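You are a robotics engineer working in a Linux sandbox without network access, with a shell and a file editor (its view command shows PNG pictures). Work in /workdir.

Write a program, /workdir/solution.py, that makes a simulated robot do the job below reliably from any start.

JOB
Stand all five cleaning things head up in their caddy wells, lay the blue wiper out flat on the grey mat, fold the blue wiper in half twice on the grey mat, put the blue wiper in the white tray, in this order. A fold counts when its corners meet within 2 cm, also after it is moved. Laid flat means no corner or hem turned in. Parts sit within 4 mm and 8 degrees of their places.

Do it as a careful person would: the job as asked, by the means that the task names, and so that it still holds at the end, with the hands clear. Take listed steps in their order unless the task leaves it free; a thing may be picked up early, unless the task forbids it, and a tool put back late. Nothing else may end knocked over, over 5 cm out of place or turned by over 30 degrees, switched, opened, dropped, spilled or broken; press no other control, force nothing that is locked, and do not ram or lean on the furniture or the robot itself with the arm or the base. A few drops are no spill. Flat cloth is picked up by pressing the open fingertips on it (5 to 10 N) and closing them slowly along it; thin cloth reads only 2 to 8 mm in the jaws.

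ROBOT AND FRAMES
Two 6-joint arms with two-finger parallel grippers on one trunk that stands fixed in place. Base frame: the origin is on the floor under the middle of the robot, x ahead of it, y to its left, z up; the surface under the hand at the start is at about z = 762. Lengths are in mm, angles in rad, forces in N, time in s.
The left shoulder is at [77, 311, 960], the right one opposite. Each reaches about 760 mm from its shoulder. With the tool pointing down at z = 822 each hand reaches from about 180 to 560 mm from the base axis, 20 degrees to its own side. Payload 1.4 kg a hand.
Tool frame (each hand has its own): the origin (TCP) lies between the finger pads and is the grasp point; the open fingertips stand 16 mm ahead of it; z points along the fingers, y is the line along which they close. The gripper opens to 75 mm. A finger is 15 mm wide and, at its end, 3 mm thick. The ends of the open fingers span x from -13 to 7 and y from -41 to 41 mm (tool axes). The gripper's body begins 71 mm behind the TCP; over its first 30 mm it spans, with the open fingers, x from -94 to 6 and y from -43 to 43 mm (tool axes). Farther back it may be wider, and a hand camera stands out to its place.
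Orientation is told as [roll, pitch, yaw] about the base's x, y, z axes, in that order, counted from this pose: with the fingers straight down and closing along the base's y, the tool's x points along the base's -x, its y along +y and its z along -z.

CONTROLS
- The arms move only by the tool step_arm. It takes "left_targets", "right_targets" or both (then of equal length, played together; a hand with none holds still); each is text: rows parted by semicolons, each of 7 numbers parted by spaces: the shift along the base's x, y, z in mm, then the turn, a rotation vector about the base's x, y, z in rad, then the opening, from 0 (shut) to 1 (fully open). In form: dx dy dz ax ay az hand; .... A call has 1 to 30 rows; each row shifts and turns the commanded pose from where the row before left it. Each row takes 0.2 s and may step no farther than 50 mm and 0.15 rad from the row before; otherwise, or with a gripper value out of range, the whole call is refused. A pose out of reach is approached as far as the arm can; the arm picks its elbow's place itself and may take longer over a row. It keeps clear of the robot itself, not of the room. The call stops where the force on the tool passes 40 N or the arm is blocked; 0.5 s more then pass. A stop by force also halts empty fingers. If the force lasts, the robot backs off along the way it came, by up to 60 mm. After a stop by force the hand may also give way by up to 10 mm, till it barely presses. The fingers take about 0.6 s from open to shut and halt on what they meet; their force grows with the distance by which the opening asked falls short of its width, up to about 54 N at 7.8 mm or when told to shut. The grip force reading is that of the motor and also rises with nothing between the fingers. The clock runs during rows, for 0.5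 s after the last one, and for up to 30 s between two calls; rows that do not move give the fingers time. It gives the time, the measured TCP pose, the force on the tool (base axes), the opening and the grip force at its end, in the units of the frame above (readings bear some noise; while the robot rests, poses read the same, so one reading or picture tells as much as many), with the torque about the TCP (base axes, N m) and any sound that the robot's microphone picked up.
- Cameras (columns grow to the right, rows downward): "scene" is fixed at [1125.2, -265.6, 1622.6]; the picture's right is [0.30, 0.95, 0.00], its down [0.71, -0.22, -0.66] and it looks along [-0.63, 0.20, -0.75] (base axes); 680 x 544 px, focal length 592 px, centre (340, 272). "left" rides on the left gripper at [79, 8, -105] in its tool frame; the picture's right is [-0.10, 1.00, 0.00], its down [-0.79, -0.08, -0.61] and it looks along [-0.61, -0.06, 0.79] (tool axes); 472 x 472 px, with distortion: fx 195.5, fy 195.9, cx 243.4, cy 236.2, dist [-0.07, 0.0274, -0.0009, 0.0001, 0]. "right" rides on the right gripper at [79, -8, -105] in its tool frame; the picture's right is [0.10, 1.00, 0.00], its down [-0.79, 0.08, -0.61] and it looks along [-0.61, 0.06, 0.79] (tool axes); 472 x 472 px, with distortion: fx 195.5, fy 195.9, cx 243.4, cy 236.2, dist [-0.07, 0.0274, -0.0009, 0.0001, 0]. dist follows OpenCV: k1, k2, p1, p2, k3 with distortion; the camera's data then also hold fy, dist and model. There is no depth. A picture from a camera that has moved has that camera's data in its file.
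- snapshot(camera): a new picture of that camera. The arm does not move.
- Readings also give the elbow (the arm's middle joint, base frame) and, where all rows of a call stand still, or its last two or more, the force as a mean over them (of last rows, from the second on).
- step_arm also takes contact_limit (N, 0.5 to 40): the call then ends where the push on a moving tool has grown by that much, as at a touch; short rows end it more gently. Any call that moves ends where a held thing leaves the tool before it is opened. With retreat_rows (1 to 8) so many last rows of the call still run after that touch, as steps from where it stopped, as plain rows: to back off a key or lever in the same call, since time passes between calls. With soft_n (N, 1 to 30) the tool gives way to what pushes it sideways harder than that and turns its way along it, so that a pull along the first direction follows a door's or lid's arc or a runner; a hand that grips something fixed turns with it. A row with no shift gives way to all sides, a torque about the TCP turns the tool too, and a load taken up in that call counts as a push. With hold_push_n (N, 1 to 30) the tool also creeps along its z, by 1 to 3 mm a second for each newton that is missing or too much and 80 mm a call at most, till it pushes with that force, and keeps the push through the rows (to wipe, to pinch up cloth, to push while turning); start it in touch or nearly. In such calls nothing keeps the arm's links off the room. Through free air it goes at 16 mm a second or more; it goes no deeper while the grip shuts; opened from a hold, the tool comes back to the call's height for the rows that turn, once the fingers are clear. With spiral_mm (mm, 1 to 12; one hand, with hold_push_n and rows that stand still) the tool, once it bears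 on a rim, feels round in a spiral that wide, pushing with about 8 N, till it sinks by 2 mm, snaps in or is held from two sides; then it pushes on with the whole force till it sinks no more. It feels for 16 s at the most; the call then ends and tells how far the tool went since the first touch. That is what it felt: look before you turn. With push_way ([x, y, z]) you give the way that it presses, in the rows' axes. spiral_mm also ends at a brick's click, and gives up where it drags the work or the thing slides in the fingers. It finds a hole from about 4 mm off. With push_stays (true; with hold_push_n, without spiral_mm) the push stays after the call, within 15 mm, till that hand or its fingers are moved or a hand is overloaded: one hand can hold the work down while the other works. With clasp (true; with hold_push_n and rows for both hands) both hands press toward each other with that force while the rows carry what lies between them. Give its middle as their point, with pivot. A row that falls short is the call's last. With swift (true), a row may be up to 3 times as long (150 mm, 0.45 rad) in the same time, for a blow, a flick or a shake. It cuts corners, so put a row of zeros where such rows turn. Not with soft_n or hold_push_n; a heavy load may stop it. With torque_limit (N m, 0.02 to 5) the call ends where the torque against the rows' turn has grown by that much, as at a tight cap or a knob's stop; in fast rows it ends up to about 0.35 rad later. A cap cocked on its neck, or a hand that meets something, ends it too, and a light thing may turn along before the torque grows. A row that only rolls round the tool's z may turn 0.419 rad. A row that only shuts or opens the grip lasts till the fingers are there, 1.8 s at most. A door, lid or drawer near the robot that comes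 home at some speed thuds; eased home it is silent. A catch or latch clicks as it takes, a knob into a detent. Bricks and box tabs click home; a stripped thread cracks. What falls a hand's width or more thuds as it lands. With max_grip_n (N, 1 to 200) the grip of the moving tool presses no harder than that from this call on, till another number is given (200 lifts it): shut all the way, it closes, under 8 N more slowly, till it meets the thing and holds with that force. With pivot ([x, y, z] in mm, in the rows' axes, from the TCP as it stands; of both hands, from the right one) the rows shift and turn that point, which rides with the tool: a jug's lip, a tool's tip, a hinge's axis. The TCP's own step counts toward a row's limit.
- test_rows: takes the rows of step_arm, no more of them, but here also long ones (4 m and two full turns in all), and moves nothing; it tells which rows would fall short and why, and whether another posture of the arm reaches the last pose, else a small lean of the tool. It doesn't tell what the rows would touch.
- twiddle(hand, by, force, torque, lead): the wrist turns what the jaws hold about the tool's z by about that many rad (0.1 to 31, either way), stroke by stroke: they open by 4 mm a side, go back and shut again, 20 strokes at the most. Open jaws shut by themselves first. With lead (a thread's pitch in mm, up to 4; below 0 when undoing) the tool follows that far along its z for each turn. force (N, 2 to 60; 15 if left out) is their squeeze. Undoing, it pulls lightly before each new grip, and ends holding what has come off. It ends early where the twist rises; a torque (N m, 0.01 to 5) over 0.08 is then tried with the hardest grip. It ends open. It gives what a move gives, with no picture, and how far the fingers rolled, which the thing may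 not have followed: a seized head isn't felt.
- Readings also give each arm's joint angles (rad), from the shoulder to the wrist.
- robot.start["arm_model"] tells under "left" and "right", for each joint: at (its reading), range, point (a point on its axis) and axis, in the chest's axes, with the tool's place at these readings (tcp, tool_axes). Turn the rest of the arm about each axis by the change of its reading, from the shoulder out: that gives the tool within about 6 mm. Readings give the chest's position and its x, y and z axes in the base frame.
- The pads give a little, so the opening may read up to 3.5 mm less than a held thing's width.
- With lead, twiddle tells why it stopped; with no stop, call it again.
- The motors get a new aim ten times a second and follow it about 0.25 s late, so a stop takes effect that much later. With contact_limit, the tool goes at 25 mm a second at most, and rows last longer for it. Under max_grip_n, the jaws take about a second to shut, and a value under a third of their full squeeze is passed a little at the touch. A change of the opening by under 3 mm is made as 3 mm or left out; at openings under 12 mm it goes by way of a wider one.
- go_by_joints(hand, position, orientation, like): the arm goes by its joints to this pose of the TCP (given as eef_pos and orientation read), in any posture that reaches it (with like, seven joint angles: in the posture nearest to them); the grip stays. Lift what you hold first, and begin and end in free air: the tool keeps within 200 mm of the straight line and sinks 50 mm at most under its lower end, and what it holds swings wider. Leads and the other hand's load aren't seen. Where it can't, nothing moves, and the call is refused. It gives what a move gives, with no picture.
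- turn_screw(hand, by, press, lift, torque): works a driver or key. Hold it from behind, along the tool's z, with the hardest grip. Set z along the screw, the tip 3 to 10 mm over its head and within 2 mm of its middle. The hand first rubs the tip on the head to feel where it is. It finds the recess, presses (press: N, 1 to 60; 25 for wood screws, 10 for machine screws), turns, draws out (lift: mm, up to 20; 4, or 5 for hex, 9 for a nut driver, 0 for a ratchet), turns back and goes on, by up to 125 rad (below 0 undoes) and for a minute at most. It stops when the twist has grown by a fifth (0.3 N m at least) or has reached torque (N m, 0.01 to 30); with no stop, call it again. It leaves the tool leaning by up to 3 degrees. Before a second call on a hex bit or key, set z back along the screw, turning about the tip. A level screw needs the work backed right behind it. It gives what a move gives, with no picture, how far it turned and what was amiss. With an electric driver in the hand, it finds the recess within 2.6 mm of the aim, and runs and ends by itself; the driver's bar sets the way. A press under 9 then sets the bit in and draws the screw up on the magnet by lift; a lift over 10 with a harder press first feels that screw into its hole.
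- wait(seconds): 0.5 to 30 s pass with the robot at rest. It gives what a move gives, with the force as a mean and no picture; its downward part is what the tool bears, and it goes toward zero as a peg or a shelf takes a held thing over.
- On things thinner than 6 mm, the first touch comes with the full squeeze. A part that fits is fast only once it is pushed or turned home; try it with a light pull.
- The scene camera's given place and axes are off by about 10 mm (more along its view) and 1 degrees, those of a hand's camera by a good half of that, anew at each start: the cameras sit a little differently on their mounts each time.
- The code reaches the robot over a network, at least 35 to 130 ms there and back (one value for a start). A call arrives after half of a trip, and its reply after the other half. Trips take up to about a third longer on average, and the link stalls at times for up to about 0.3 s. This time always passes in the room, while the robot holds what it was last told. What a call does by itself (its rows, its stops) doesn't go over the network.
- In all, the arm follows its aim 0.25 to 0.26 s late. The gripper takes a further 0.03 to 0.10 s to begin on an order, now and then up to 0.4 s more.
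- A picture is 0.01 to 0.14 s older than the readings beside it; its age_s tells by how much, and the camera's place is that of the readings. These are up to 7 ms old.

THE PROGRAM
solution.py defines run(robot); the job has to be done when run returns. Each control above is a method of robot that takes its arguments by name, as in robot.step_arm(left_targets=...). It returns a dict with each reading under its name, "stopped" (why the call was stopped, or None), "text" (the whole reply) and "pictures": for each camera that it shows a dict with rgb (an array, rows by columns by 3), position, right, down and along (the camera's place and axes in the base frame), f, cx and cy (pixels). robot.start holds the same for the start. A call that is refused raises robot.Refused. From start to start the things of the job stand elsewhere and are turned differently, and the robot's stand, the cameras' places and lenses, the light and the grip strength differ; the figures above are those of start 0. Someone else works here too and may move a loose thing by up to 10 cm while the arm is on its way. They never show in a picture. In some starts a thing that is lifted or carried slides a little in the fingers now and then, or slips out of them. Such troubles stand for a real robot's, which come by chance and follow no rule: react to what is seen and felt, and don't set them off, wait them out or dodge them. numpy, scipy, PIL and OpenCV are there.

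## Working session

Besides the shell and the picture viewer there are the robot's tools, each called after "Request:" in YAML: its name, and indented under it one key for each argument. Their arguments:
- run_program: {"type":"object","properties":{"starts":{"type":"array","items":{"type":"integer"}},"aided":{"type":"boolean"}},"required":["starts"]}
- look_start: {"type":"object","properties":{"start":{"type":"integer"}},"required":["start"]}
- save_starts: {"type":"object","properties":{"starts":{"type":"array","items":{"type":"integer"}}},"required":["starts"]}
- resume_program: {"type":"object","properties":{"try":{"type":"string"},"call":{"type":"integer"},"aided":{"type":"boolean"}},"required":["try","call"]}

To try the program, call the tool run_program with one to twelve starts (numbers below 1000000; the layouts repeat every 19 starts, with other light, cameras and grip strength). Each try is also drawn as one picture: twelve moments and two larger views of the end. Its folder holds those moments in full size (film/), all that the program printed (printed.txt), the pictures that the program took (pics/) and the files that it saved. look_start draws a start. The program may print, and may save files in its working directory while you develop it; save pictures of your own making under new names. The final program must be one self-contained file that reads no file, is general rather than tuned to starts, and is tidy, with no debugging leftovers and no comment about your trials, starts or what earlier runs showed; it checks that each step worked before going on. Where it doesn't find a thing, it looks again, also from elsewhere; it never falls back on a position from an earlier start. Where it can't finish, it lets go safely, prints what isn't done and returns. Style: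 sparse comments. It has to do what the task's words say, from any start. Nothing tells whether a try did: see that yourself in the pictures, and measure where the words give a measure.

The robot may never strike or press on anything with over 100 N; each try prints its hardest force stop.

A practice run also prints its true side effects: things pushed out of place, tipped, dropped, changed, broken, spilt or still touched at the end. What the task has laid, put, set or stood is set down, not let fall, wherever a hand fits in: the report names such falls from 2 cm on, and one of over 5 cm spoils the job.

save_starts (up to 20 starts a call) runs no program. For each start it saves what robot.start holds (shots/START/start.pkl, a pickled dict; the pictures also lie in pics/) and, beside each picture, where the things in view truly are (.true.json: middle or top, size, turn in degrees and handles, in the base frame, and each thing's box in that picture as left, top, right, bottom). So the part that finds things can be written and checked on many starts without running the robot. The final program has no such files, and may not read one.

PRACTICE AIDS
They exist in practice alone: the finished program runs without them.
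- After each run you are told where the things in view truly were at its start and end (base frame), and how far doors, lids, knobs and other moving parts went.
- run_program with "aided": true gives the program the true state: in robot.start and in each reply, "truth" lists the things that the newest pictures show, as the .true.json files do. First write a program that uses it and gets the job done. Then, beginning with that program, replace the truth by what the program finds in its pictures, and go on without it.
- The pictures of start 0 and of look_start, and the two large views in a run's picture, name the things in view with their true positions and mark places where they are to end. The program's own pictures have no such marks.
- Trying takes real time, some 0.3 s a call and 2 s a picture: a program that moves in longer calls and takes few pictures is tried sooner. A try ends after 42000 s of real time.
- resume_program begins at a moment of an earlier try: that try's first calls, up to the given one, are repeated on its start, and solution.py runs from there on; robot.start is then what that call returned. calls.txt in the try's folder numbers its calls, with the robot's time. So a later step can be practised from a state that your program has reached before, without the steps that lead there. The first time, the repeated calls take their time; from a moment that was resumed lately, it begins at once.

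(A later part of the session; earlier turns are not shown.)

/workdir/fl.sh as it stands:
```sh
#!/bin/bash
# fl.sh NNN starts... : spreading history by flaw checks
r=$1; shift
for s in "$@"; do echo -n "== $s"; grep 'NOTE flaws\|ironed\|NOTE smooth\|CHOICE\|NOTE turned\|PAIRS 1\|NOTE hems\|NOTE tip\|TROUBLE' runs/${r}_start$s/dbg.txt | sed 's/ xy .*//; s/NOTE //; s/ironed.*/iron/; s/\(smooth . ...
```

Request:
run_program:
  starts: [152,153,154,155,156,157,158,159,160,161,162,163]
  aided: true

```text
start 152: the program ran to its end; ended at 2271 s after 1313 calls; force stops 0; side effects: none; picture: runs/135_start152/film.png
truly, at the start (base frame, mm): cleaning caddy middle [390.0, 441.0, 778.0], turned -166.0 degrees; alcohol dispenser middle [415.0, 206.0, 806.0], turned 11.0 degrees; swab tube middle [405.0, 326.0, 803.0], turned 45.0 degrees; flux pen middle [266.0, 281.0, 767.0], turned 1.0 degrees; board brush middle [335.0, 279.0, 776.0], turned 3.0 degrees; cleaning gel bottle middle [536.0, 252.0, 804.0], turned 68.0 degrees; blue wiper middle [356.0, -339.0, 783.0], its own corners [[290.0, -286.0, 769.0], [348.0, -405.0, 761.0], [368.0, -409.0, 761.0], [383.0, -223.0, 763.0]], 27% lying open; grey mat top [455.0, -50.0, 762.0], turned -90.0 degrees; wiper tray top [600.0, -375.0, 764.0], turned -90.0 degrees
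truly, at the end (base frame, mm): cleaning caddy middle [389.0, 441.0, 778.0], turned -166.0 degrees; alcohol dispenser middle [462.0, 460.0, 812.0], turned -63.0 degrees; swab tube middle [412.0, 447.0, 809.0], turned 28.0 degrees; flux pen middle [376.0, 438.0, 826.0], turned 10.0 degrees; board brush middle [343.0, 429.0, 830.0], turned -166.0 degrees; cleaning gel bottle middle [306.0, 421.0, 810.0], turned -114.0 degrees; blue wiper middle [313.0, -66.0, 768.0], its own corners [[284.0, 5.0, 763.0], [361.0, 110.0, 763.0], [441.0, -166.0, 763.0], [292.0, -207.0, 763.0]], 58% lying open; grey mat top [455.0, -50.0, 762.0], turned -90.0 degrees; wiper tray top [608.0, -377.0, 764.0], turned -92.0 degrees; white tray middle [608.0, -377.0, 772.0], turned -92.0 degrees
Not done: laying the blue wiper out flat; the first fold; the second fold; putting the blue wiper in the tray.

start 153: the program ran to its end; ended at 1030 s after 568 calls; force stops 0; side effects: none; picture: runs/135_start153/film.png
truly, at the start (base frame, mm): cleaning caddy middle [528.0, 207.0, 779.0], turned 106.0 degrees; alcohol dispenser middle [410.0, 150.0, 806.0], turned -85.0 degrees; swab tube middle [412.0, 240.0, 803.0], turned -127.0 degrees; flux pen middle [236.0, 288.0, 767.0], turned 164.0 degrees; board brush middle [334.0, 226.0, 776.0], turned 0.0 degrees; cleaning gel bottle middle [347.0, 129.0, 804.0], turned -113.0 degrees; blue wiper middle [314.0, -441.0, 784.0], its own corners [[269.0, -379.0, 762.0], [291.0, -492.0, 772.0], [319.0, -508.0, 761.0], [362.0, -343.0, 761.0]], 23% lying open; grey mat top [455.0, -100.0, 762.0], turned -90.0 degrees; wiper tray top [635.0, -425.0, 764.0], turned -83.0 degrees; white tray middle [635.0, -425.0, 772.0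], turned -83.0 degrees
truly, at the end (base frame, mm): cleaning caddy middle [525.0, 207.0, 779.0], turned 105.0 degrees; alcohol dispenser middle [545.0, 134.0, 814.0], turned -8.0 degrees; swab tube middle [532.0, 184.0, 810.0], turned 144.0 degrees; flux pen middle [522.0, 221.0, 827.0], turned -92.0 degrees; board brush middle [512.0, 253.0, 831.0], turned 105.0 degrees; cleaning gel bottle middle [502.0, 290.0, 810.0], turned -112.0 degrees; blue wiper middle [634.0, -446.0, 767.0], its own corners [[713.0, -387.0, 766.0], [716.0, -390.0, 768.0], [716.0, -391.0, 771.0], [712.0, -392.0, 765.0]], 26% lying open; grey mat top [455.0, -100.0, 762.0], turned -90.0 degrees; wiper tray top [635.0, -425.0, 764.0], turned -83.0 degrees; white tray middle [635.0, -425.0, 772.0], turned -83.0 degrees
The job is done.

start 154: the program ran to its end; ended at 791 s after 467 calls; force stops 0; side effects: none; picture: runs/135_start154/film.png
truly, at the start (base frame, mm): cleaning caddy middle [511.0, 219.0, 779.0], turned 111.0 degrees; alcohol dispenser middle [398.0, 198.0, 806.0], turned 71.0 degrees; swab tube middle [390.0, 267.0, 803.0], turned -8.0 degrees; flux pen middle [243.0, 273.0, 777.0], turned -3.0 degrees; board brush middle [286.0, 275.0, 776.0], turned 0.0 degrees; cleaning gel bottle middle [275.0, 395.0, 804.0], turned 141.0 degrees; blue wiper middle [301.0, -392.0, 778.0], its own corners [[234.0, -342.0, 761.0], [266.0, -470.0, 788.0], [317.0, -462.0, 772.0], [351.0, -276.0, 761.0]], 30% lying open; grey mat top [405.0, -50.0, 762.0], turned -90.0 degrees; wiper tray top [571.0, -380.0, 764.0], turned -95.0 degrees; white tray middle [571.0, -380.0, 772.0], turned -95.0 degrees; white plastic bag middle [631.0, 560.0, 788.0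]
truly, at the end (base frame, mm): cleaning caddy middle [510.0, 219.0, 779.0], turned 111.0 degrees; alcohol dispenser middle [537.0, 149.0, 814.0], turned 137.0 degrees; swab tube middle [519.0, 197.0, 810.0], turned -32.0 degrees; flux pen middle [504.0, 232.0, 827.0], turned 78.0 degrees; board brush middle [492.0, 265.0, 831.0], turned 111.0 degrees; cleaning gel bottle middle [479.0, 299.0, 810.0], turned 102.0 degrees; blue wiper middle [571.0, -384.0, 767.0], its own corners [[646.0, -320.0, 765.0], [647.0, -325.0, 769.0], [647.0, -316.0, 766.0], [647.0, -323.0, 765.0]], 26% lying open; grey mat top [405.0, -50.0, 762.0], turned -90.0 degrees; wiper tray top [572.0, -381.0, 764.0], turned -95.0 degrees; white tray middle [572.0, -381.0, 772.0], turned -95.0 degrees
The job is done.

start 155: the program ran to its end; ended at 801 s after 465 calls; force stops 1, the hardest at 42 N; side effects: esd wiper is still touched; picture: runs/135_start155/film.png
truly, at the start (base frame, mm): cleaning caddy middle [514.0, 508.0, 778.0], turned 103.0 degrees; alcohol dispenser middle [524.0, 282.0, 806.0], turned -141.0 degrees; swab tube middle [413.0, 513.0, 803.0], turned -1.0 degrees; flux pen middle [347.0, 408.0, 767.0], turned 15.0 degrees; board brush middle [293.0, 379.0, 776.0], turned 3.0 degrees; cleaning gel bottle middle [409.0, 344.0, 804.0], turned 85.0 degrees; blue wiper middle [289.0, -260.0, 779.0], its own corners [[230.0, -208.0, 761.0], [260.0, -343.0, 761.0], [331.0, -325.0, 774.0], [337.0, -153.0, 761.0]], 27% lying open; grey mat top [405.0, 50.0, 762.0], turned -90.0 degrees; wiper tray top [628.0, -277.0, 764.0], turned -88.0 degrees
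truly, at the end (base frame, mm): cleaning caddy middle [512.0, 508.0, 778.0], turned 104.0 degrees; alcohol dispenser middle [530.0, 433.0, 812.0], turned -126.0 degrees; swab tube middle [517.0, 485.0, 809.0], turned -89.0 degrees; flux pen middle [508.0, 521.0, 826.0], turned -81.0 degrees; board brush middle [500.0, 554.0, 830.0], turned 104.0 degrees; cleaning gel bottle middle [490.0, 591.0, 810.0], turned 53.0 degrees; blue wiper middle [390.0, 384.0, 875.0], its own corners [[378.0, 449.0, 871.0], [476.0, 374.0, 761.0], [424.0, 296.0, 761.0], [369.0, 360.0, 882.0]], 15% lying open; grey mat top [405.0, 50.0, 762.0], turned -90.0 degrees; wiper tray top [628.0, -277.0, 764.0], turned -88.0 degrees
Stopped: the blue wiper could not be laid flat.
Not done: laying the blue wiper out flat; the first fold; the second fold; putting the blue wiper in the tray.

start 156: the program ran to its end; ended at 2256 s after 1147 calls; force stops 0; side effects: none; picture: runs/135_start156/film.png
truly, at the start (base frame, mm): cleaning caddy middle [582.0, 373.0, 778.0], turned -88.0 degrees; alcohol dispenser middle [486.0, 301.0, 806.0], turned -71.0 degrees; swab tube middle [471.0, 513.0, 803.0], turned -132.0 degrees; flux pen middle [312.0, 366.0, 767.0], turned -5.0 degrees; board brush middle [386.0, 375.0, 776.0], turned 0.0 degrees; cleaning gel bottle middle [721.0, 378.0, 804.0], turned -149.0 degrees; blue wiper middle [402.0, -250.0, 780.0], its own corners [[353.0, -205.0, 762.0], [352.0, -314.0, 782.0], [437.0, -320.0, 772.0], [475.0, -178.0, 761.0]], 25% lying open; grey mat top [505.0, 50.0, 762.0], turned -90.0 degrees; wiper tray top [668.0, -267.0, 764.0], turned -86.0 degrees
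truly, at the end (base frame, mm): cleaning caddy middle [578.0, 373.0, 778.0], turned -87.0 degrees; alcohol dispenser middle [573.0, 448.0, 812.0], turned -70.0 degrees; swab tube middle [577.0, 398.0, 809.0], turned -24.0 degrees; flux pen middle [579.0, 359.0, 826.0], turned 13.0 degrees; board brush middle [580.0, 325.0, 830.0], turned 93.0 degrees; cleaning gel bottle middle [582.0, 287.0, 810.0], turned -117.0 degrees; blue wiper middle [369.0, -10.0, 767.0], its own corners [[466.0, -91.0, 763.0], [372.0, 178.0, 763.0], [500.0, 32.0, 773.0], [336.0, -177.0, 777.0]], 51% lying open; grey mat top [505.0, 50.0, 762.0], turned -90.0 degrees; wiper tray top [668.0, -267.0, 764.0], turned -86.0 degrees; white tray middle [668.0, -267.0, 772.0], turned -86.0 degrees
Not done: laying the blue wiper out flat; the first fold; the second fold; putting the blue wiper in the tray.

start 157: the program ran to its end; ended at 2437 s after 1344 calls; force stops 0; side effects: none; picture: runs/135_start157/film.png
truly, at the start (base frame, mm): cleaning caddy middle [617.0, 363.0, 778.0], turned 118.0 degrees; alcohol dispenser middle [532.0, 200.0, 808.0], turned 84.0 degrees; swab tube middle [348.0, 455.0, 803.0], turned -98.0 degrees; flux pen middle [433.0, 408.0, 767.0], turned 12.0 degrees; board brush middle [386.0, 326.0, 776.0], turned 0.0 degrees; cleaning gel bottle middle [488.0, 325.0, 804.0], turned 19.0 degrees; blue wiper middle [406.0, -305.0, 781.0], its own corners [[349.0, -243.0, 763.0], [373.0, -376.0, 776.0], [420.0, -378.0, 782.0], [451.0, -212.0, 761.0]], 26% lying open; grey mat top [505.0, 0.0, 762.0], turned -90.0 degrees; wiper tray top [650.0, -325.0, 764.0], turned -90.0 degrees
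truly, at the end (base frame, mm): cleaning caddy middle [613.0, 361.0, 778.0], turned 119.0 degrees; alcohol dispenser middle [649.0, 295.0, 812.0], turned 113.0 degrees; swab tube middle [624.0, 340.0, 809.0], turned -175.0 degrees; flux pen middle [606.0, 374.0, 826.0], turned -35.0 degrees; board brush middle [590.0, 404.0, 830.0], turned 119.0 degrees; cleaning gel bottle middle [571.0, 436.0, 810.0], turned 89.0 degrees; blue wiper middle [644.0, -326.0, 769.0], its own corners [[717.0, -274.0, 772.0], [718.0, -272.0, 772.0], [708.0, -259.0, 770.0], [710.0, -239.0, 765.0]], 27% lying open; grey mat top [505.0, 0.0, 762.0], turned -90.0 degrees; wiper tray top [650.0, -325.0, 764.0], turned -90.0 degrees; white tray middle [650.0, -325.0, 772.0], turned -90.0 degrees
Not done: laying the blue wiper out flat; the first fold; the second fold; putting the blue wiper in the tray.

start 158: the program ran to its end; ended at 2071 s after 1098 calls; force stops 0; side effects: none; picture: runs/135_start158/film.png
truly, at the start (base frame, mm): cleaning caddy middle [584.0, 328.0, 778.0], turned 80.0 degrees; alcohol dispenser middle [381.0, 247.0, 806.0], turned -101.0 degrees; swab tube middle [445.0, 327.0, 803.0], turned 67.0 degrees; flux pen middle [197.0, 372.0, 768.0], turned -179.0 degrees; board brush middle [283.0, 325.0, 776.0], turned -1.0 degrees; cleaning gel bottle middle [290.0, 440.0, 804.0], turned 176.0 degrees; blue wiper middle [300.0, -296.0, 782.0], its own corners [[245.0, -243.0, 761.0], [271.0, -364.0, 768.0], [300.0, -360.0, 782.0], [360.0, -226.0, 760.0]], 27% lying open; grey mat top [405.0, 0.0, 762.0], turned -90.0 degrees; wiper tray top [564.0, -329.0, 764.0], turned -85.0 degrees; white plastic bag middle [631.0, 610.0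, 788.0]
truly, at the end (base frame, mm): cleaning caddy middle [582.0, 328.0, 778.0], turned 81.0 degrees; alcohol dispenser middle [569.0, 254.0, 812.0], turned 54.0 degrees; swab tube middle [578.0, 305.0, 809.0], turned 88.0 degrees; flux pen middle [584.0, 342.0, 826.0], turned -72.0 degrees; board brush middle [589.0, 375.0, 830.0], turned 81.0 degrees; cleaning gel bottle middle [596.0, 414.0, 810.0], turned -149.0 degrees; blue wiper middle [561.0, -327.0, 767.0], its own corners [[619.0, -248.0, 766.0], [617.0, -247.0, 765.0], [617.0, -247.0, 772.0], [614.0, -246.0, 766.0]], 26% lying open; grey mat top [405.0, 0.0, 762.0], turned -90.0 degrees; wiper tray top [564.0, -329.0, 764.0], turned -85.0 degrees; white tray middle [564.0, -329.0, 772.0], turned -85.0 degrees
The job is done.

start 159: the program ran to its end; ended at 595 s after 340 calls; force stops 0; side effects: none; picture: runs/135_start159/film.png
truly, at the start (base frame, mm): cleaning caddy middle [527.0, 471.0, 778.0], turned -147.0 degrees; alcohol dispenser middle [405.0, 338.0, 806.0], turned -57.0 degrees; swab tube middle [371.0, 465.0, 803.0], turned -90.0 degrees; flux pen middle [244.0, 432.0, 777.0], turned 0.0 degrees; board brush middle [288.0, 425.0, 776.0], turned -3.0 degrees; cleaning gel bottle middle [229.0, 342.0, 804.0], turned -93.0 degrees; blue wiper middle [313.0, -239.0, 779.0], its own corners [[264.0, -199.0, 761.0], [279.0, -318.0, 770.0], [318.0, -296.0, 789.0], [380.0, -165.0, 761.0]], 27% lying open; grey mat top [405.0, 100.0, 762.0], turned -90.0 degrees; wiper tray top [618.0, -209.0, 764.0], turned -77.0 degrees; white tray middle [618.0, -209.0, 772.0], turned -77.0 degrees
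truly, at the end (base frame, mm): cleaning caddy middle [526.0, 471.0, 778.0], turned -147.0 degrees; alcohol dispenser middle [589.0, 512.0, 812.0], turned -69.0 degrees; swab tube middle [547.0, 484.0, 809.0], turned 4.0 degrees; flux pen middle [514.0, 462.0, 826.0], turned 91.0 degrees; board brush middle [486.0, 444.0, 830.0], turned 33.0 degrees; cleaning gel bottle middle [453.0, 424.0, 810.0], turned -105.0 degrees; blue wiper middle [605.0, -202.0, 767.0], its own corners [[667.0, -128.0, 765.0], [668.0, -128.0, 766.0], [668.0, -124.0, 767.0], [665.0, -128.0, 768.0]], 26% lying open; grey mat top [405.0, 100.0, 762.0], turned -90.0 degrees; wiper tray top [618.0, -209.0, 764.0], turned -77.0 degrees; white tray middle [618.0, -209.0, 772.0], turned -77.0 degrees
The job is done.

start 160: the program ran to its end; ended at 636 s after 359 calls; force stops 0; side effects: none; picture: runs/135_start160/film.png
truly, at the start (base frame, mm): cleaning caddy middle [611.0, 398.0, 778.0], turned -58.0 degrees; alcohol dispenser middle [416.0, 303.0, 806.0], turned -81.0 degrees; swab tube middle [416.0, 563.0, 803.0], turned -174.0 degrees; flux pen middle [265.0, 374.0, 767.0], turned 3.0 degrees; board brush middle [339.0, 380.0, 776.0], turned 4.0 degrees; cleaning gel bottle middle [344.0, 492.0, 804.0], turned 33.0 degrees; blue wiper middle [346.0, -326.0, 778.0], its own corners [[289.0, -260.0, 761.0], [323.0, -385.0, 763.0], [345.0, -393.0, 788.0], [391.0, -211.0, 761.0]], 28% lying open; grey mat top [455.0, 50.0, 762.0], turned -90.0 degrees; wiper tray top [631.0, -288.0, 764.0], turned -89.0 degrees
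truly, at the end (base frame, mm): cleaning caddy middle [611.0, 398.0, 778.0], turned -58.0 degrees; alcohol dispenser middle [569.0, 463.0, 812.0], turned -108.0 degrees; swab tube middle [597.0, 418.0, 809.0], turned -157.0 degrees; flux pen middle [618.0, 386.0, 826.0], turned 43.0 degrees; board brush middle [635.0, 357.0, 830.0], turned 122.0 degrees; cleaning gel bottle middle [657.0, 326.0, 810.0], turned 5.0 degrees; blue wiper middle [626.0, -287.0, 767.0], its own corners [[689.0, -211.0, 766.0], [694.0, -214.0, 766.0], [695.0, -214.0, 765.0], [687.0, -216.0, 768.0]], 26% lying open; grey mat top [455.0, 50.0, 762.0], turned -90.0 degrees; wiper tray top [631.0, -288.0, 764.0], turned -89.0 degrees; white tray middle [631.0, -288.0, 772.0], turned -89.0 degrees
The job is done.

start 161: the program ran to its end; ended at 606 s after 349 calls; force stops 0; side effects: none; picture: runs/135_start161/film.png
truly, at the start (base frame, mm): cleaning caddy middle [579.0, 476.0, 778.0], turned 77.0 degrees; alcohol dispenser middle [437.0, 350.0, 806.0], turned -117.0 degrees; swab tube middle [455.0, 484.0, 803.0], turned -92.0 degrees; flux pen middle [294.0, 432.0, 777.0], turned 0.0 degrees; board brush middle [336.0, 426.0, 776.0], turned 0.0 degrees; cleaning gel bottle middle [435.0, 537.0, 804.0], turned -179.0 degrees; blue wiper middle [342.0, -263.0, 778.0], its own corners [[303.0, -215.0, 766.0], [286.0, -331.0, 761.0], [356.0, -329.0, 803.0], [406.0, -142.0, 761.0]], 32% lying open; grey mat top [455.0, 100.0, 762.0], turned -90.0 degrees; wiper tray top [611.0, -238.0, 764.0], turned -89.0 degrees
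truly, at the end (base frame, mm): cleaning caddy middle [579.0, 476.0, 778.0], turned 77.0 degrees; alcohol dispenser middle [561.0, 401.0, 812.0], turned -114.0 degrees; swab tube middle [574.0, 453.0, 809.0], turned -15.0 degrees; flux pen middle [582.0, 490.0, 826.0], turned 96.0 degrees; board brush middle [589.0, 523.0, 830.0], turned 77.0 degrees; cleaning gel bottle middle [598.0, 560.0, 810.0], turned -133.0 degrees; blue wiper middle [618.0, -223.0, 767.0], its own corners [[685.0, -152.0, 765.0], [684.0, -152.0, 765.0], [689.0, -154.0, 766.0], [687.0, -157.0, 771.0]], 24% lying open; grey mat top [455.0, 100.0, 762.0], turned -90.0 degrees; wiper tray top [611.0, -238.0, 764.0], turned -89.0 degrees; white tray middle [611.0, -238.0, 772.0], turned -89.0 degrees
The job is done.

start 162: the program ran to its end; ended at 1045 s after 604 calls; force stops 0; side effects: none; picture: runs/135_start162/film.png
truly, at the start (base frame, mm): cleaning caddy middle [661.0, 266.0, 779.0], turned 94.0 degrees; alcohol dispenser middle [456.0, 257.0, 806.0], turned -16.0 degrees; swab tube middle [484.0, 481.0, 803.0], turned 68.0 degrees; flux pen middle [294.0, 332.0, 777.0], turned 0.0 degrees; board brush middle [344.0, 331.0, 776.0], turned 5.0 degrees; cleaning gel bottle middle [520.0, 406.0, 804.0], turned 41.0 degrees; blue wiper middle [315.0, -344.0, 777.0], its own corners [[275.0, -294.0, 761.0], [264.0, -423.0, 761.0], [300.0, -407.0, 786.0], [389.0, -263.0, 761.0]], 28% lying open; grey mat top [455.0, 0.0, 762.0], turned -90.0 degrees; wiper tray top [613.0, -331.0, 764.0], turned -87.0 degrees; white tray middle [613.0, -331.0, 772.0], turned -87.0 degrees
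truly, at the end (base frame, mm): cleaning caddy middle [656.0, 267.0, 779.0], turned 91.0 degrees; alcohol dispenser middle [657.0, 192.0, 814.0], turned 17.0 degrees; swab tube middle [656.0, 243.0, 811.0], turned 23.0 degrees; flux pen middle [655.0, 282.0, 827.0], turned -46.0 degrees; board brush middle [655.0, 315.0, 831.0], turned 91.0 degrees; cleaning gel bottle middle [655.0, 354.0, 810.0], turned 55.0 degrees; blue wiper middle [614.0, -322.0, 767.0], its own corners [[689.0, -262.0, 765.0], [688.0, -258.0, 770.0], [690.0, -255.0, 767.0], [690.0, -259.0, 766.0]], 26% lying open; grey mat top [455.0, 0.0, 762.0], turned -90.0 degrees; wiper tray top [613.0, -331.0, 764.0], turned -87.0 degrees; white tray middle [613.0, -331.0, 772.0], turned -87.0 degrees
The job is done.

start 163: the program ran to its end; ended at 1322 s after 745 calls; force stops 0; side effects: none; picture: runs/135_start163/film.png
truly, at the start (base frame, mm): cleaning caddy middle [492.0, 382.0, 778.0], turned 67.0 degrees; alcohol dispenser middle [364.0, 258.0, 806.0], turned -100.0 degrees; swab tube middle [304.0, 431.0, 803.0], turned -24.0 degrees; flux pen middle [219.0, 330.0, 767.0], turned 1.0 degrees; board brush middle [283.0, 328.0, 776.0], turned 0.0 degrees; cleaning gel bottle middle [333.0, 349.0, 804.0], turned -27.0 degrees; blue wiper middle [271.0, -345.0, 782.0], its own corners [[197.0, -320.0, 761.0], [282.0, -421.0, 776.0], [302.0, -406.0, 780.0], [289.0, -250.0, 762.0]], 27% lying open; grey mat top [405.0, 0.0, 762.0], turned -90.0 degrees; wiper tray top [629.0, -330.0, 764.0], turned -85.0 degrees; white tray middle [629.0, -330.0, 772.0], turned -85.0 degrees; white plastic bag middle [631.0, 611.0, 788.0]
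truly, at the end (base frame, mm): cleaning caddy middle [491.0, 382.0, 778.0], turned 67.0 degrees; alcohol dispenser middle [460.0, 311.0, 812.0], turned 132.0 degrees; swab tube middle [481.0, 360.0, 809.0], turned -61.0 degrees; flux pen middle [495.0, 395.0, 826.0], turned 60.0 degrees; board brush middle [509.0, 426.0, 830.0], turned 67.0 degrees; cleaning gel bottle middle [524.0, 461.0, 810.0], turned -35.0 degrees; blue wiper middle [627.0, -322.0, 768.0], its own corners [[696.0, -248.0, 766.0], [698.0, -253.0, 766.0], [697.0, -254.0, 767.0], [695.0, -254.0, 765.0]], 26% lying open; grey mat top [405.0, 0.0, 762.0], turned -90.0 degrees; wiper tray top [629.0, -330.0, 764.0], turned -85.0 degrees; white tray middle [629.0, -330.0, 772.0], turned -85.0 degrees
The job is done.
```

```bash
cd /workdir
cat > ov.sh <<'EOF'
#!/bin/bash
# ov.sh NNN : batch overview
for d in runs/$1_*; do echo -n "== ${d#*start}"; grep 'PAIRS [12d]\|TROUBLE\|DONE\|LEFT\|NOTE brush -\?1' $d/dbg.txt | sed 's/ xy .*//; s/ [lr] reach.*//; s/TROUBLE SETBACK the/!!/; s/TROUBLE/!/; s/PAIRS /P/; s/\. */ /g; s/^\[[0-9]* #\([0-9]*\)\]/\1/; s/NOTE brush \(-\?1\).*/b\1/; s/NOTE //; s/ the / /g; s/blue wiper/w/; s/came out //; s/ \]/]/; s/\[ /[/' | uniq -f1 -c | awk '{c=$1; $1=""; printf " |%s%s", $0, (c>1?" x"c:"")}' | tr -s ' '; echo; done
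EOF
chmod +x ov.sh; ./ov.sh 135
```

```text
== 152 | 199 ! board brush has slipped out of fingers | 265 LEFT [] | 455 ! left arm was stopped on its way | 527 b1 | 537 P1 [9 3] | 555 Pdrawn [9 7] | 555 !! first fold askew | 595 b1 | 666 P1 [9 2] | 684 Pdrawn [9 3] | 684 !! first fold askew | 966 b1 x2 | 1063 P1 [56 12] | 1082 Pdrawn [51 12] | 1082 !! first fold askew | 1141 b1 | 1240 b-1 | 1250 P1 [12 16] | 1269 Pdrawn [9 16] | 1269 !! first fold askew | 1307 b-1 | 1313 ! LATE
== 153 | 221 ! flux pen isn't where it was seen | 232 LEFT [] | 360 P1 [2 31] | 378 Pdrawn [2 38] | 388 P2 [2 22 22 20 23 39] | 388 !! second fold askew | 505 b-1 | 515 P1 [6 6] | 532 Pdrawn [6 7] | 544 P2 [3 5 7 2 8 9] | 568 P2 [5 7 5 3 5 7] | 568 DONE
== 154 | 187 LEFT [] | 413 P1 [7 7] | 432 Pdrawn [6 9] | 443 P2 [8 5 5 12 4 10] | 467 P2 [6 4 3 9 4 7] | 467 DONE
== 155 | 113 ! flux pen isn't where it was seen | 202 LEFT [] | 361 b-1 | 371 P1 [13 3] | 391 Pdrawn [9 3] | 402 P2 [25 25 9 3 23 22] | 402 !! second fold askew | 419 ! there is no room for left arm | 426 ! right hand can't get at w x39 | 465 !! w could not be laid flat | 465 ! END w could not be laid flat
== 156 | 136 ! flux pen isn't where it was seen | 202 LEFT [] | 329 P1 [5 8] | 349 Pdrawn [1 8] | 360 P2 [9 8 2 5 7 7] | 360 !! second fold askew | 388 ! there is no room to carry w x2 | 491 ! there is no room to lay w down | 779 ! there is no room to carry w | 824 ! there is no room to lay w down | 851 ! w hangs folded | 887 ! fingers don't hold w | 1147 ! LATE
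== 157 | 187 LEFT [] | 203 ! there is no room for left arm | 227 ! w hangs folded | 271 ! there is no room to carry w | 296 ! w hangs folded | 335 ! there is no room to lay w down | 473 P1 [20 13] | 490 Pdrawn [20 9] | 500 P2 [23 9 9 31 31 1] | 525 P2 [25 6 6 31 30 2] | 525 !! w doesn't lie folded in tray | 530 P2 [25 6 6 31 30 2] | 547 ! there is no room for left arm | 674 b1 x2 | 796 P1 [5 59] | 809 !! finger doesn't get under w | 846 b1 x2 | 1090 P1 [5 9] | 1090 !! first fold askew | 1168 b1 | 1178 P1 [3 7] | 1178 !! first fold askew | 1275 b1 | 1285 P1 [7 13] | 1304 Pdrawn [11 13] | 1316 P2 [1 19 11 21 12 13] | 1339 P2 [2 18 36 17 35 21] | 1339 !! w doesn't lie folded in tray | 1344 P2 [2 18 36 17 35 21] | 1344 ! LATE
== 158 | 187 LEFT [] | 264 ! there is no room to lay w down | 525 ! fingers don't hold w | 566 b-1 x2 | 634 P1 [11 6] | 652 Pdrawn [23 6] | 663 P2 [12 10 15 4 13 14] | 687 P2 [12 8 16 4 13 14] | 687 !! w doesn't lie folded in tray | 692 P2 [12 8 16 4 13 14] | 726 b-1 | 769 ! there is no room to lay w down | 829 b-1 x2 | 1043 P1 [3 9] | 1063 Pdrawn [3 14] | 1074 P2 [4 10 12 9 9 8] | 1098 P2 [2 6 5 7 3 7] | 1098 DONE
== 159 | 187 LEFT [] | 289 P1 [2 8] | 307 Pdrawn [1 5] | 317 P2 [2 6 4 5 3 4] | 340 P2 [1 5 4 4 4 5] | 340 DONE
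== 160 | 67 ! flux pen isn't where it was seen | 202 LEFT [] | 307 P1 [6 5] | 326 Pdrawn [4 5] | 336 P2 [10 7 7 3 8 6] | 359 P2 [6 7 6 1 8 9] | 359 DONE
== 161 | 187 LEFT [] | 262 ! left arm was stopped on its way | 298 P1 [2 7] | 316 Pdrawn [2 5] | 326 P2 [1 16 13 15 13 6] | 349 P2 [1 5 8 5 8 6] | 349 DONE
== 162 | 187 LEFT [] | 312 P1 [23 17] | 331 Pdrawn [23 15] | 343 P2 [27 2 3 29 27 3] | 367 P2 [25 3 4 28 25 5] | 367 !! w doesn't lie folded in tray | 372 P2 [25 3 4 28 25 5] | 551 P1 [3 5] | 570 Pdrawn [3 4] | 581 P2 [11 11 6 3 5 5] | 604 P2 [6 7 3 5 5 4] | 604 DONE
== 163 | 219 LEFT [] | 295 ! there is no room to lay w down | 321 ! w hangs folded | 527 P1 [28 3] | 546 Pdrawn [28 4] | 557 P2 [14 17 27 4 22 20] | 581 P2 [16 17 5 1 17 18] | 581 !! w doesn't lie folded in tray | 586 P2 [16 17 5 1 17 18] | 691 P1 [6 4] | 710 Pdrawn [6 5] | 721 P2 [4 5 8 1 4 4] | 745 P2 [5 6 6 2 3 3] | 745 DONE
```

```bash
cd /workdir && for x in 152:537 152:555 152:666 152:684 152:1269 157:1090 157:1178 156:349 156:360 158:687 163:581 162:367 157:525; do s=${x%:*}; n=${x#*:}; grep "#$n\]" runs/135_start$s/dbg.txt | grep 'NOTE' | sed "s/^\[[0-9]* /$s /; s/\. */ /g; s/NOTE //" | tr -s ' ' | tr '\n' '|' | cut -c1-230; echo; done; grep -h 'NOTE trailing' runs/135_*/dbg.txt | sed 's/.*trailing \(\[[^]]*\]\).*/\1/; s/\. */ /g; s/ *0 \]/]/' | tr -s ' ' | tr '\n' ' '; echo; grep -h 'NOTE trailing' runs/127_*/dbg.txt | sed 's/.*trailing \(\[[^]]*\]\).*/\1/; s/\. */ /g; s/ *0 \]/]/' | tr -s ' ' | tr '\n' ' '
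```

```text
152 #537] misfit 8 8 [8 4 1 4 ] True [ 394 -111 791 ] 0 22|

152 #555] trailing [-25 -51 0 ] [3 1 2 9 ]|

152 #666] misfit 5 6 [8 7 3 9 ] True [ 395 -112 794 ] 0 23|

152 #684] trailing [-22 -60 0 ] [ 2 2 4 10 ]|

152 #1269] trailing [ 1 -55 0 ] [ 5 1 6 15 ]|

157 #1090] misfit 5 6 [5 2 6 1 ] False [ 382 -106 788 ] 0 1|

157 #1178] misfit 6 6 [4 4 4 6 ] False [ 381 -105 788 ] 0 11|

156 #349] trailing [ 0 -1 0 ] [2 9 4 2 ]|

156 #360] misfit 49 19 [ 0 2 8 11 ] True|156 #360] quad [[-148, -138], [-9, -141], [-12, -43], [-146, 10]]|

158 #687] misfit 22 3 [ 2 10 2 6 ] False|158 #687] in tray [-82 -67 9] [74 4 84 1]|

163 #581] misfit 9 5 [4 3 3 8 ] False|163 #581] shadows 0 064 0 15|163 #581] in tray [-77 5 -61 5] [80 2 83 9]|

162 #367] misfit 12 2 [ 2 4 12 1 ] False|162 #367] in tray [-67 6 -82 7] [91 6 86 ]|

157 #525] misfit 6 4 [ 3 1 13 5 ] False|157 #525] in tray [-75 5 -70 2] [85 78 3]|

[-25 -51] [-22 -60] [-40 -46] [ 1 -55] [ 1 -4] [-1 1] [-0 1] [ 1 -1] [ 0 -1] [-5 6] [-4 9] [1 2] [ 2 -6] [ 1 -5] [ 0 -2] [ 1 -5] [-2 -7] [ 0 -5] [ 2 -8] [1 1] 
[ 3 -6] [ 1 -6] [-2 3] [-1 -2] [ 3 -4] [-1 4] [ 4 -3] [-1 -1] [ 1 -3] [ 0 -2] [ 1 -4] [-1 -0] 
```

```bash
cd /workdir && W=420 python3 cv.py 4 300 135_152:537-555/half,drawn 135_157:1090,1178/half 135_156:355-360/survey,packet
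```

```text
(no output)
```

View /workdir/v/a.png

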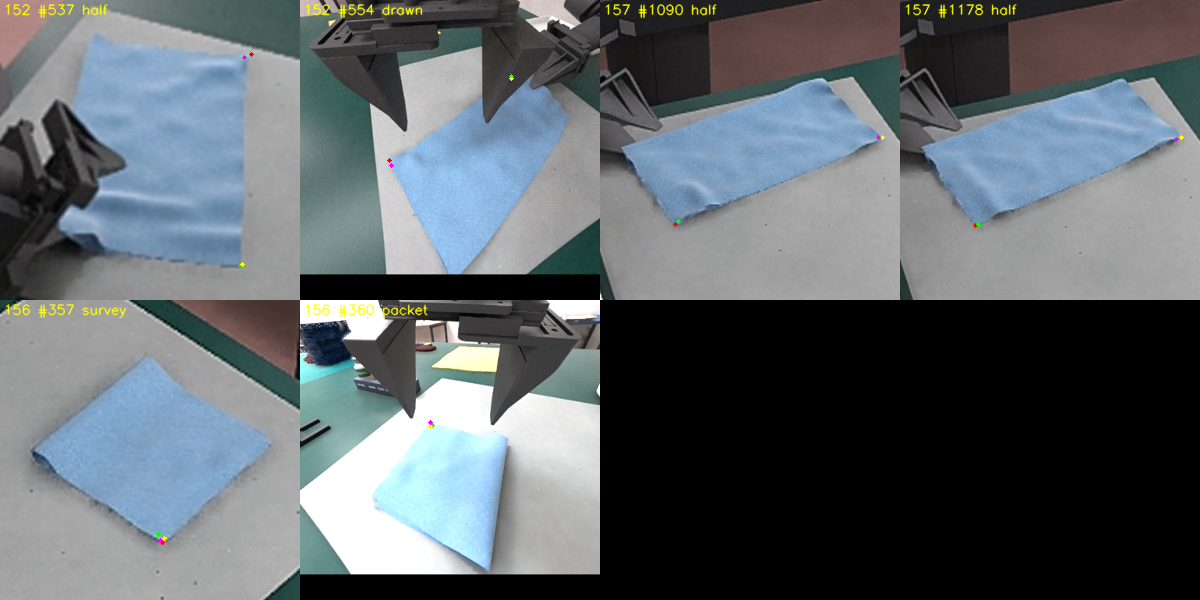

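```bash
cd /workdir
./fl.sh 135 156 | cut -c1-260; grep -A14 '#402\] TROUBLE' runs/135_start155/dbg.txt | cut -c1-170; grep -v ' $' runs/135_start155/trace.txt | grep -i 'force\|stop' | tail -3 | cut -c1-200; W=420 python3 cv.py 4 300 135_155:391-428/arc,packet,survey,lifted,air
```

```text
== 156 | !the flux pen isn't where it was seen | HANG#204 | L272 | hems [0.5, 6.2, 10.7] | hem [0 1] [1 2]
283 21 9 [3 1 8 2] [2 2 9 3] [3.7 3.3 3.9 3.4] true [4 7 9 4] | smooth 1 0 21
303 10 6 [5 1 6 2] [5 1 6 0] [3.6 3.4 3.8 3.2] true [4 7 7 7] | PAIRS 1 [5 8] | !SETBACK the second fold came out askew | HANG#362 | L194 | !there is no room to carry the blue wiper | HANG#397 | L235 | L238 | !there is no room to carry the blue wiper | HANG#45
[679 #402] TROUBLE SETBACK the second fold came out askew r reach 0.28 0/20 j3 beam 163 room 140 alcohol dispenser apart 272
[684 #404] SURVEY open 0.28 area 0.26 misfit [151.   3.   2.   3.  12.   6.] quad [146. 144. 143. 163.] D [25. 25.  9.  3. 23. 22.] z [3. 6. 3. 7.] top 780.0
[684 #404] CHOICE drag [3] [5.]
[689 #406] register right found 84 share 0.84 [-0.4 -0.3  0.8  0.1  0.   0.1]
[689 #406] refined [array([2.8, 2.3, 0. ])]
[695 #410] pressed right [0.1 0.5 2.4] [-4.  -3.3  7.1]
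[700 #414] lifted right GAP 1.1
[716 #419] TROUBLE there is no room for the left arm l reach 0.12 20/21 j4 beam 158 room 140 alcohol dispenser apart 229
[722 #420] stopped None ['row 28 (row 28: the arm would meet the other arm; short by 23.0 mm and 0.07 rad)']
[726 #423] stopped stopped in row 5 (right hand): the force on the tool passed its limit at 42 N (the readings are from after the stop); the commanded pose is now the mea
[735 #426] SURVEY open 0.16 area 0.30 misfit [220.  39.  10.   6.  13.   6.] quad [319.  89. 356.  74.] D [168. 198.  99.  94. 164. 147.] z [111.  -0.  -0. 123.] top 1010
[735 #426] CHOICE drag [0] [86.]
[735 #426] TROUBLE the right hand can't get at the blue wiper l reach 0.18 0/21 j4 beam 150 room 140 alcohol dispenser apart 412
[735 #427] SURVEY open 0.15 area 0.29 misfit [220.  38.   5.   9.  16.   1.] quad [300.  93. 373.  74.] D [165. 193.  87.  94. 162. 148.] z [110.  -0.  -0. 121.] top 1010
[735 #427] CHOICE drag [0] [83.]
#209 332.3 r n7 d [ 0.   0.  -0.2] lag [-15.2  -1.6 -10.9] q [0.18, 1.71, 1.17, -0.26, -2.29, 0.06] F [-0.4  0.1  0.6]  stopped in row 6 (right hand): the held thing left the tool; the commanded pose 
#423 726.5 r n16 d [-155.1 -472.2  -76. ] lag [-157.4 -460.7  -49.4] q [-66.47, -35.18, 43.91, 9.07, 24.5, -42.35] F [2.2 2.3 3.2]  stopped in row 5 (right hand): the force on the tool passed its limi
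```

View /workdir/v/a.png

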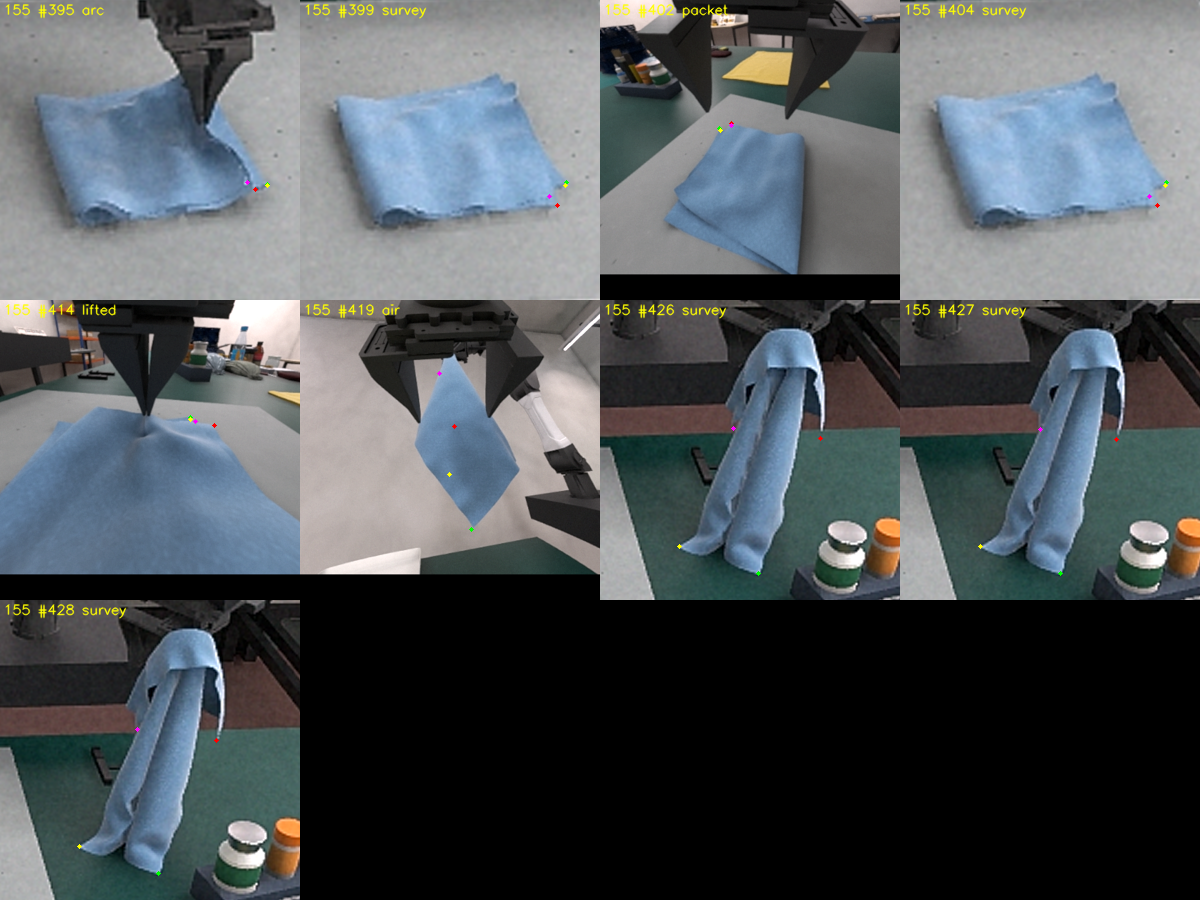

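```bash
cd /workdir
head -3 t_1.py | cut -c1-200; python3 t_1.py 135 | cut -c1-170; head -1 t_15.py; python3 t_15.py 135 | cut -c1-150 | head -30
```

```text
# fold-1 budget: pinch places and offsets (far half minus near half)
exec(open('dev.py').read())
A=[]
152 537 pinch  -9  17 hang  -2   3 down  -1   8 T( -2, -3) B(  5, -3) len 287 287
152 666 pinch   3  11 hang   1  -3 down   2   4 T(  1,  5) B(  2, -2) len 291 284
152 1063 pinch  -7  11 hang  -0  -1 down  32  -2 T( 36,-43) B( -2, -7) len 248 284
152 1250 pinch   6  10 hang   8  -6 down  13  -6 T( 12,  2) B( -6, 10) len 267 274
153 360 pinch   7  -3 hang   4  -2 down  30   2 T( 31,  3) B(  2,  1) len 272 271
153 515 pinch   5   5 hang  -1   2 down   2   1 T(  1,  6) B( -1,  6) len 290 290
154 413 pinch  -1   3 hang   2  -1 down   2   2 T(  1, -7) B(  1, -7) len 291 291
155 371 pinch   7  -8 hang   5   0 down  12  -0 T( 13,  1) B(  1, -3) len 294 290
156 329 pinch  11  -5 hang   4  -2 down   5   1 T(  5,  0) B(  2, -7) len 293 285
157 473 pinch  -1   5 hang   4 -25 down   8 -22 T(  7,  9) B(-20,  3) len 291 285
157 796 pinch   6   1 hang   5  -9 down  44  -5 T( 45,-37) B( -4, -3) len 255 290
157 1090 pinch  -1   5 hang   0  -7 down  -0   4 T( -1,  4) B(  7, -0) len 294 289
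157 1178 pinch  -1   1 hang  -1  -5 down   1   4 T(  1,  3) B(  2,  6) len 287 289
157 1285 pinch   1   4 hang   0 -12 down   2  -9 T(  2,  7) B( -7, 11) len 286 291
158 634 pinch   7  -0 hang   9  -0 down   9  -1 T(  9, -3) B(  0, -6) len 291 288
158 1043 pinch  -8   2 hang  -6   6 down  -4   4 T( -5,  1) B(  3, -0) len 284 283
159 289 pinch   5  -0 hang   5  -2 down   8   2 T(  7,  0) B(  2,  1) len 286 286
160 307 pinch   4   9 hang  11   1 down   6   1 T(  6, -1) B(  1, -5) len 292 288
161 298 pinch   4   9 hang   6  -3 down   6  -1 T(  6,  3) B( -1, -2) len 290 285
162 312 pinch   0   2 hang   2 -27 down  10 -23 T(  8, 15) B(-19,-12) len 290 263
162 551 pinch   7  -3 hang   7  -4 down   4  -1 T(  4,  3) B(  1,  3) len 289 289
163 527 pinch   3   5 hang  -3   0 down   2   7 T( -2, -1) B(  7, 21) len 259 281
163 691 pinch   6   4 hang  -1   2 down   3   3 T( -1,  4) B(  2,  6) len 290 292
[  4.2    3.72   2.    -2.     5.19   0.65   5.08   2.09   1.47  -0.43 289.77 287.13] [ 5.15  5.76  4.08  7.8  11.42  7.54 12.32 12.83  6.65  7.13 12.99  6.85]
# fold-1 pinch places against the true corners, and the layers' lengths in the hang
162 c1  along -0 depth 18 yaw  -0 lean   0 near 133 far 135 -> 17 | along -1 depth 23 yaw   1 lean  -0 near 131 far 104 -> 23 | 292 291
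157 c1  along  1 depth 19 yaw   1 lean  -0 near 126 far 130 -> 13 | along -3 depth 24 yaw   1 lean   6 near 130 far 105 -> 20 | 290 286
157 c5  along -0 depth 19 yaw   1 lean   0 near 132 far 132 ->  7 | along -2 depth 27 yaw  -0 lean   6 near 124 far 112 -> 13 | 296 286
157 c4  along  0 depth 18 yaw   1 lean   0 near 131 far 130 ->  3 | along -0 depth 26 yaw  -3 lean  12 near 120 far 115 ->  7 | 292 278
157 c2  along -3 depth 16 yaw   3 lean  -0 near 117 far 122 -> 59 | along -1 depth 27 yaw  -0 lean  12 near 126 far 117 ->  5 | 289 277
157 c3  along  0 depth 21 yaw   0 lean   0 near 134 far 134 ->  5 | along -2 depth 27 yaw  -2 lean   6 near 125 far 118 ->  9 | 291 290
152 c4  along -3 depth 12 yaw   1 lean  -2 near 124 far 132 -> 12 | along -6 depth 19 yaw   1 lean  -1 near 126 far 120 -> 16 | 287 286
152 c3  along  4 depth  8 yaw  -0 lean  -2 near 124 far 124 -> 56 | along -6 depth 14 yaw   1 lean  -1 near 126 far 125 -> 12 | 287 279
156 c1  along -6 depth 19 yaw   2 lean   0 near 129 far 133 ->  5 | along  3 depth 20 yaw   2 lean  -0 near 128 far 126 ->  8 | 286 291
161 c1  along -2 depth 17 yaw   9 lean   0 near 128 far 134 ->  7 | along -4 depth 20 yaw   0 lean  -1 near 130 far 127 ->  2 | 286 284
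152 c2  along -2 depth 13 yaw   0 lean  -2 near 131 far 132 ->  9 | along -5 depth 17 yaw   2 lean  -1 near 131 far 128 ->  2 | 287 292
162 c2  along -4 depth 18 yaw  -0 lean   0 near 124 far 131 ->  5 | along  2 depth 22 yaw   1 lean  -0 near 132 far 128 ->  3 | 293 290
median  along -2 depth 19 yaw   0 lean   0 near 130 far 132 ->  7 | along -2 depth 22 yaw   1 lean  -0 near 130 far 128 ->  6 | 290 289
std     along  3 depth  4 yaw   3 lean   1 near   4 far   4 -> 15 | along  3 depth  3 yaw   1 lean   4 near   3 far   9 ->  7 | 3 5
23
```

```bash
cd /workdir && cat t_15.py; for x in 135_start162:312 135_start157:473 127_start139:325 135_start162:551 135_start159:289; do r=${x%:*}; n=${x#*:}; grep -B14 "#$n\] PAIRS 1" runs/$r/dbg.txt | grep 'pressed left\|lifted\|span' | cut -c1-70 | tr '\n' '|' | tr -s ' '; echo; done; W=200 python3 cv.py 6 200 135_162:290-305,530-545/lifted,hang 135_157:450-466/lifted,hang 135_159:268-282/lifted,hang
```

```text
# fold-1 pinch places against the true corners, and the layers' lengths in the hang
exec(open('dev.py').read())
A=[]
for d in sorted(sum([glob.glob('runs/%s_*'%r) for r in sys.argv[1:]],[])):
    if not os.path.exists(d+'/log.pkl'): continue
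    D=pickle.load(open(d+'/log.pkl','rb')); L=D['log']; own=lambda e:(lambda t: t and fixed_of(D,np.array(t['own_corners'])))(tdict(e['truth'] or []).get('blue wiper')); k=0
    for i,e in enumerate(L):
        if e['tag']=='half' and e['cam']=='scene':
          k+=1
          try:
            h,g,f=(next(x for x in L[i::-1] if x['tag']==t) for t in ('hover','hang','lifted')); c0,c1,c2=own(h),own(e),own(g)
            o=np.argsort(c0[:,1]); T,B=o[:2],o[2:]; T=T[np.argsort(c0[T,0])]; B=B[np.argsort(c0[B,0])]; row=[]
            for P,a,sg in ((T,'right',-1),(B,'left',1)):
                u=unit(level(c0[P[1]]-c0[P[0]])); p=tip_of(f['tools'][a])-c0[P].mean(0); z=(c2[P]-tip_of(g['tools'][a]))[:,2]
                row+=[p@u,-sg*p@np.cross(Z,u),np.degrees(wrap(bearing(f['tools'][a][:3,1])-bearing(u))),np.degrees(f['tools'][a][1,2])*-sg,*-z,norm(c1[P[0]]-c1[P[1]])]
            A.append(('%3s c%d'%(d[14:],k),row+[norm(c0[T[1]]-c0[B[1]]),norm(c0[T[0]]-c0[B[0]])]))
          except Exception as x: print(d,e['n'],'?')
for n,r in sorted(A,key=lambda a:a[1][12])[:12]+[('median',np.median([a[1] for a in A],0)),('std   ',np.std([a[1] for a in A],0))]: print(n,(' along %2.0f depth %2.0f yaw %3.0f lean %3.0f near %3.0f far %3.0f -> %2.0f |'*2+' %.0f %.0f')%tuple(r))
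print(len(A))
[496 #293] pressed left [ 1.6 -2.2 2. ] [ 1.7 -0.4 9.1]|[501 #297] lifted right GAP 1.8|[501 #298] lifted left GAP 1.8|[505 #301] span 257 [ 1.1 -3. 0.1] [2.3 4.1 0.5]|
[826 #455] pressed left [ 0.6 -2.2 3.4] [ 1. -0.3 9.4]|[832 #459] lifted right GAP 1.8|[832 #460] lifted left GAP 1.8|[836 #463] span 255 [ 0.5 -2.5 0.7] [-0.3 2.2 -0.1]|
[500 #306] pressed left [-0.3 -0.4 0.7] [-0.6 1.5 7.3]|[505 #310] lifted right GAP 1.6|[505 #311] lifted left GAP 1.8|[509 #314] span 267 [-2.1 -0.7 -1. ] [-0.2 2.9 0. ]|
[913 #532] pressed left [ 0.4 -1.5 1.9] [ 1.4 -0.6 7.1]|[917 #536] lifted right GAP 1.8|[917 #537] lifted left GAP 1.7|[921 #540] span 259 [ 0.7 -2.1 0.5] [-3.5 2.1 -0.8]|
[462 #270] pressed left [-0.4 -1.7 -0.1] [0. 0.4 9.9]|[468 #274] lifted right GAP 1.9|[468 #275] lifted left GAP 1.6|[472 #278] span 256 [-1.2 -2.4 0.1] [1. 3.4 0.7]|
```

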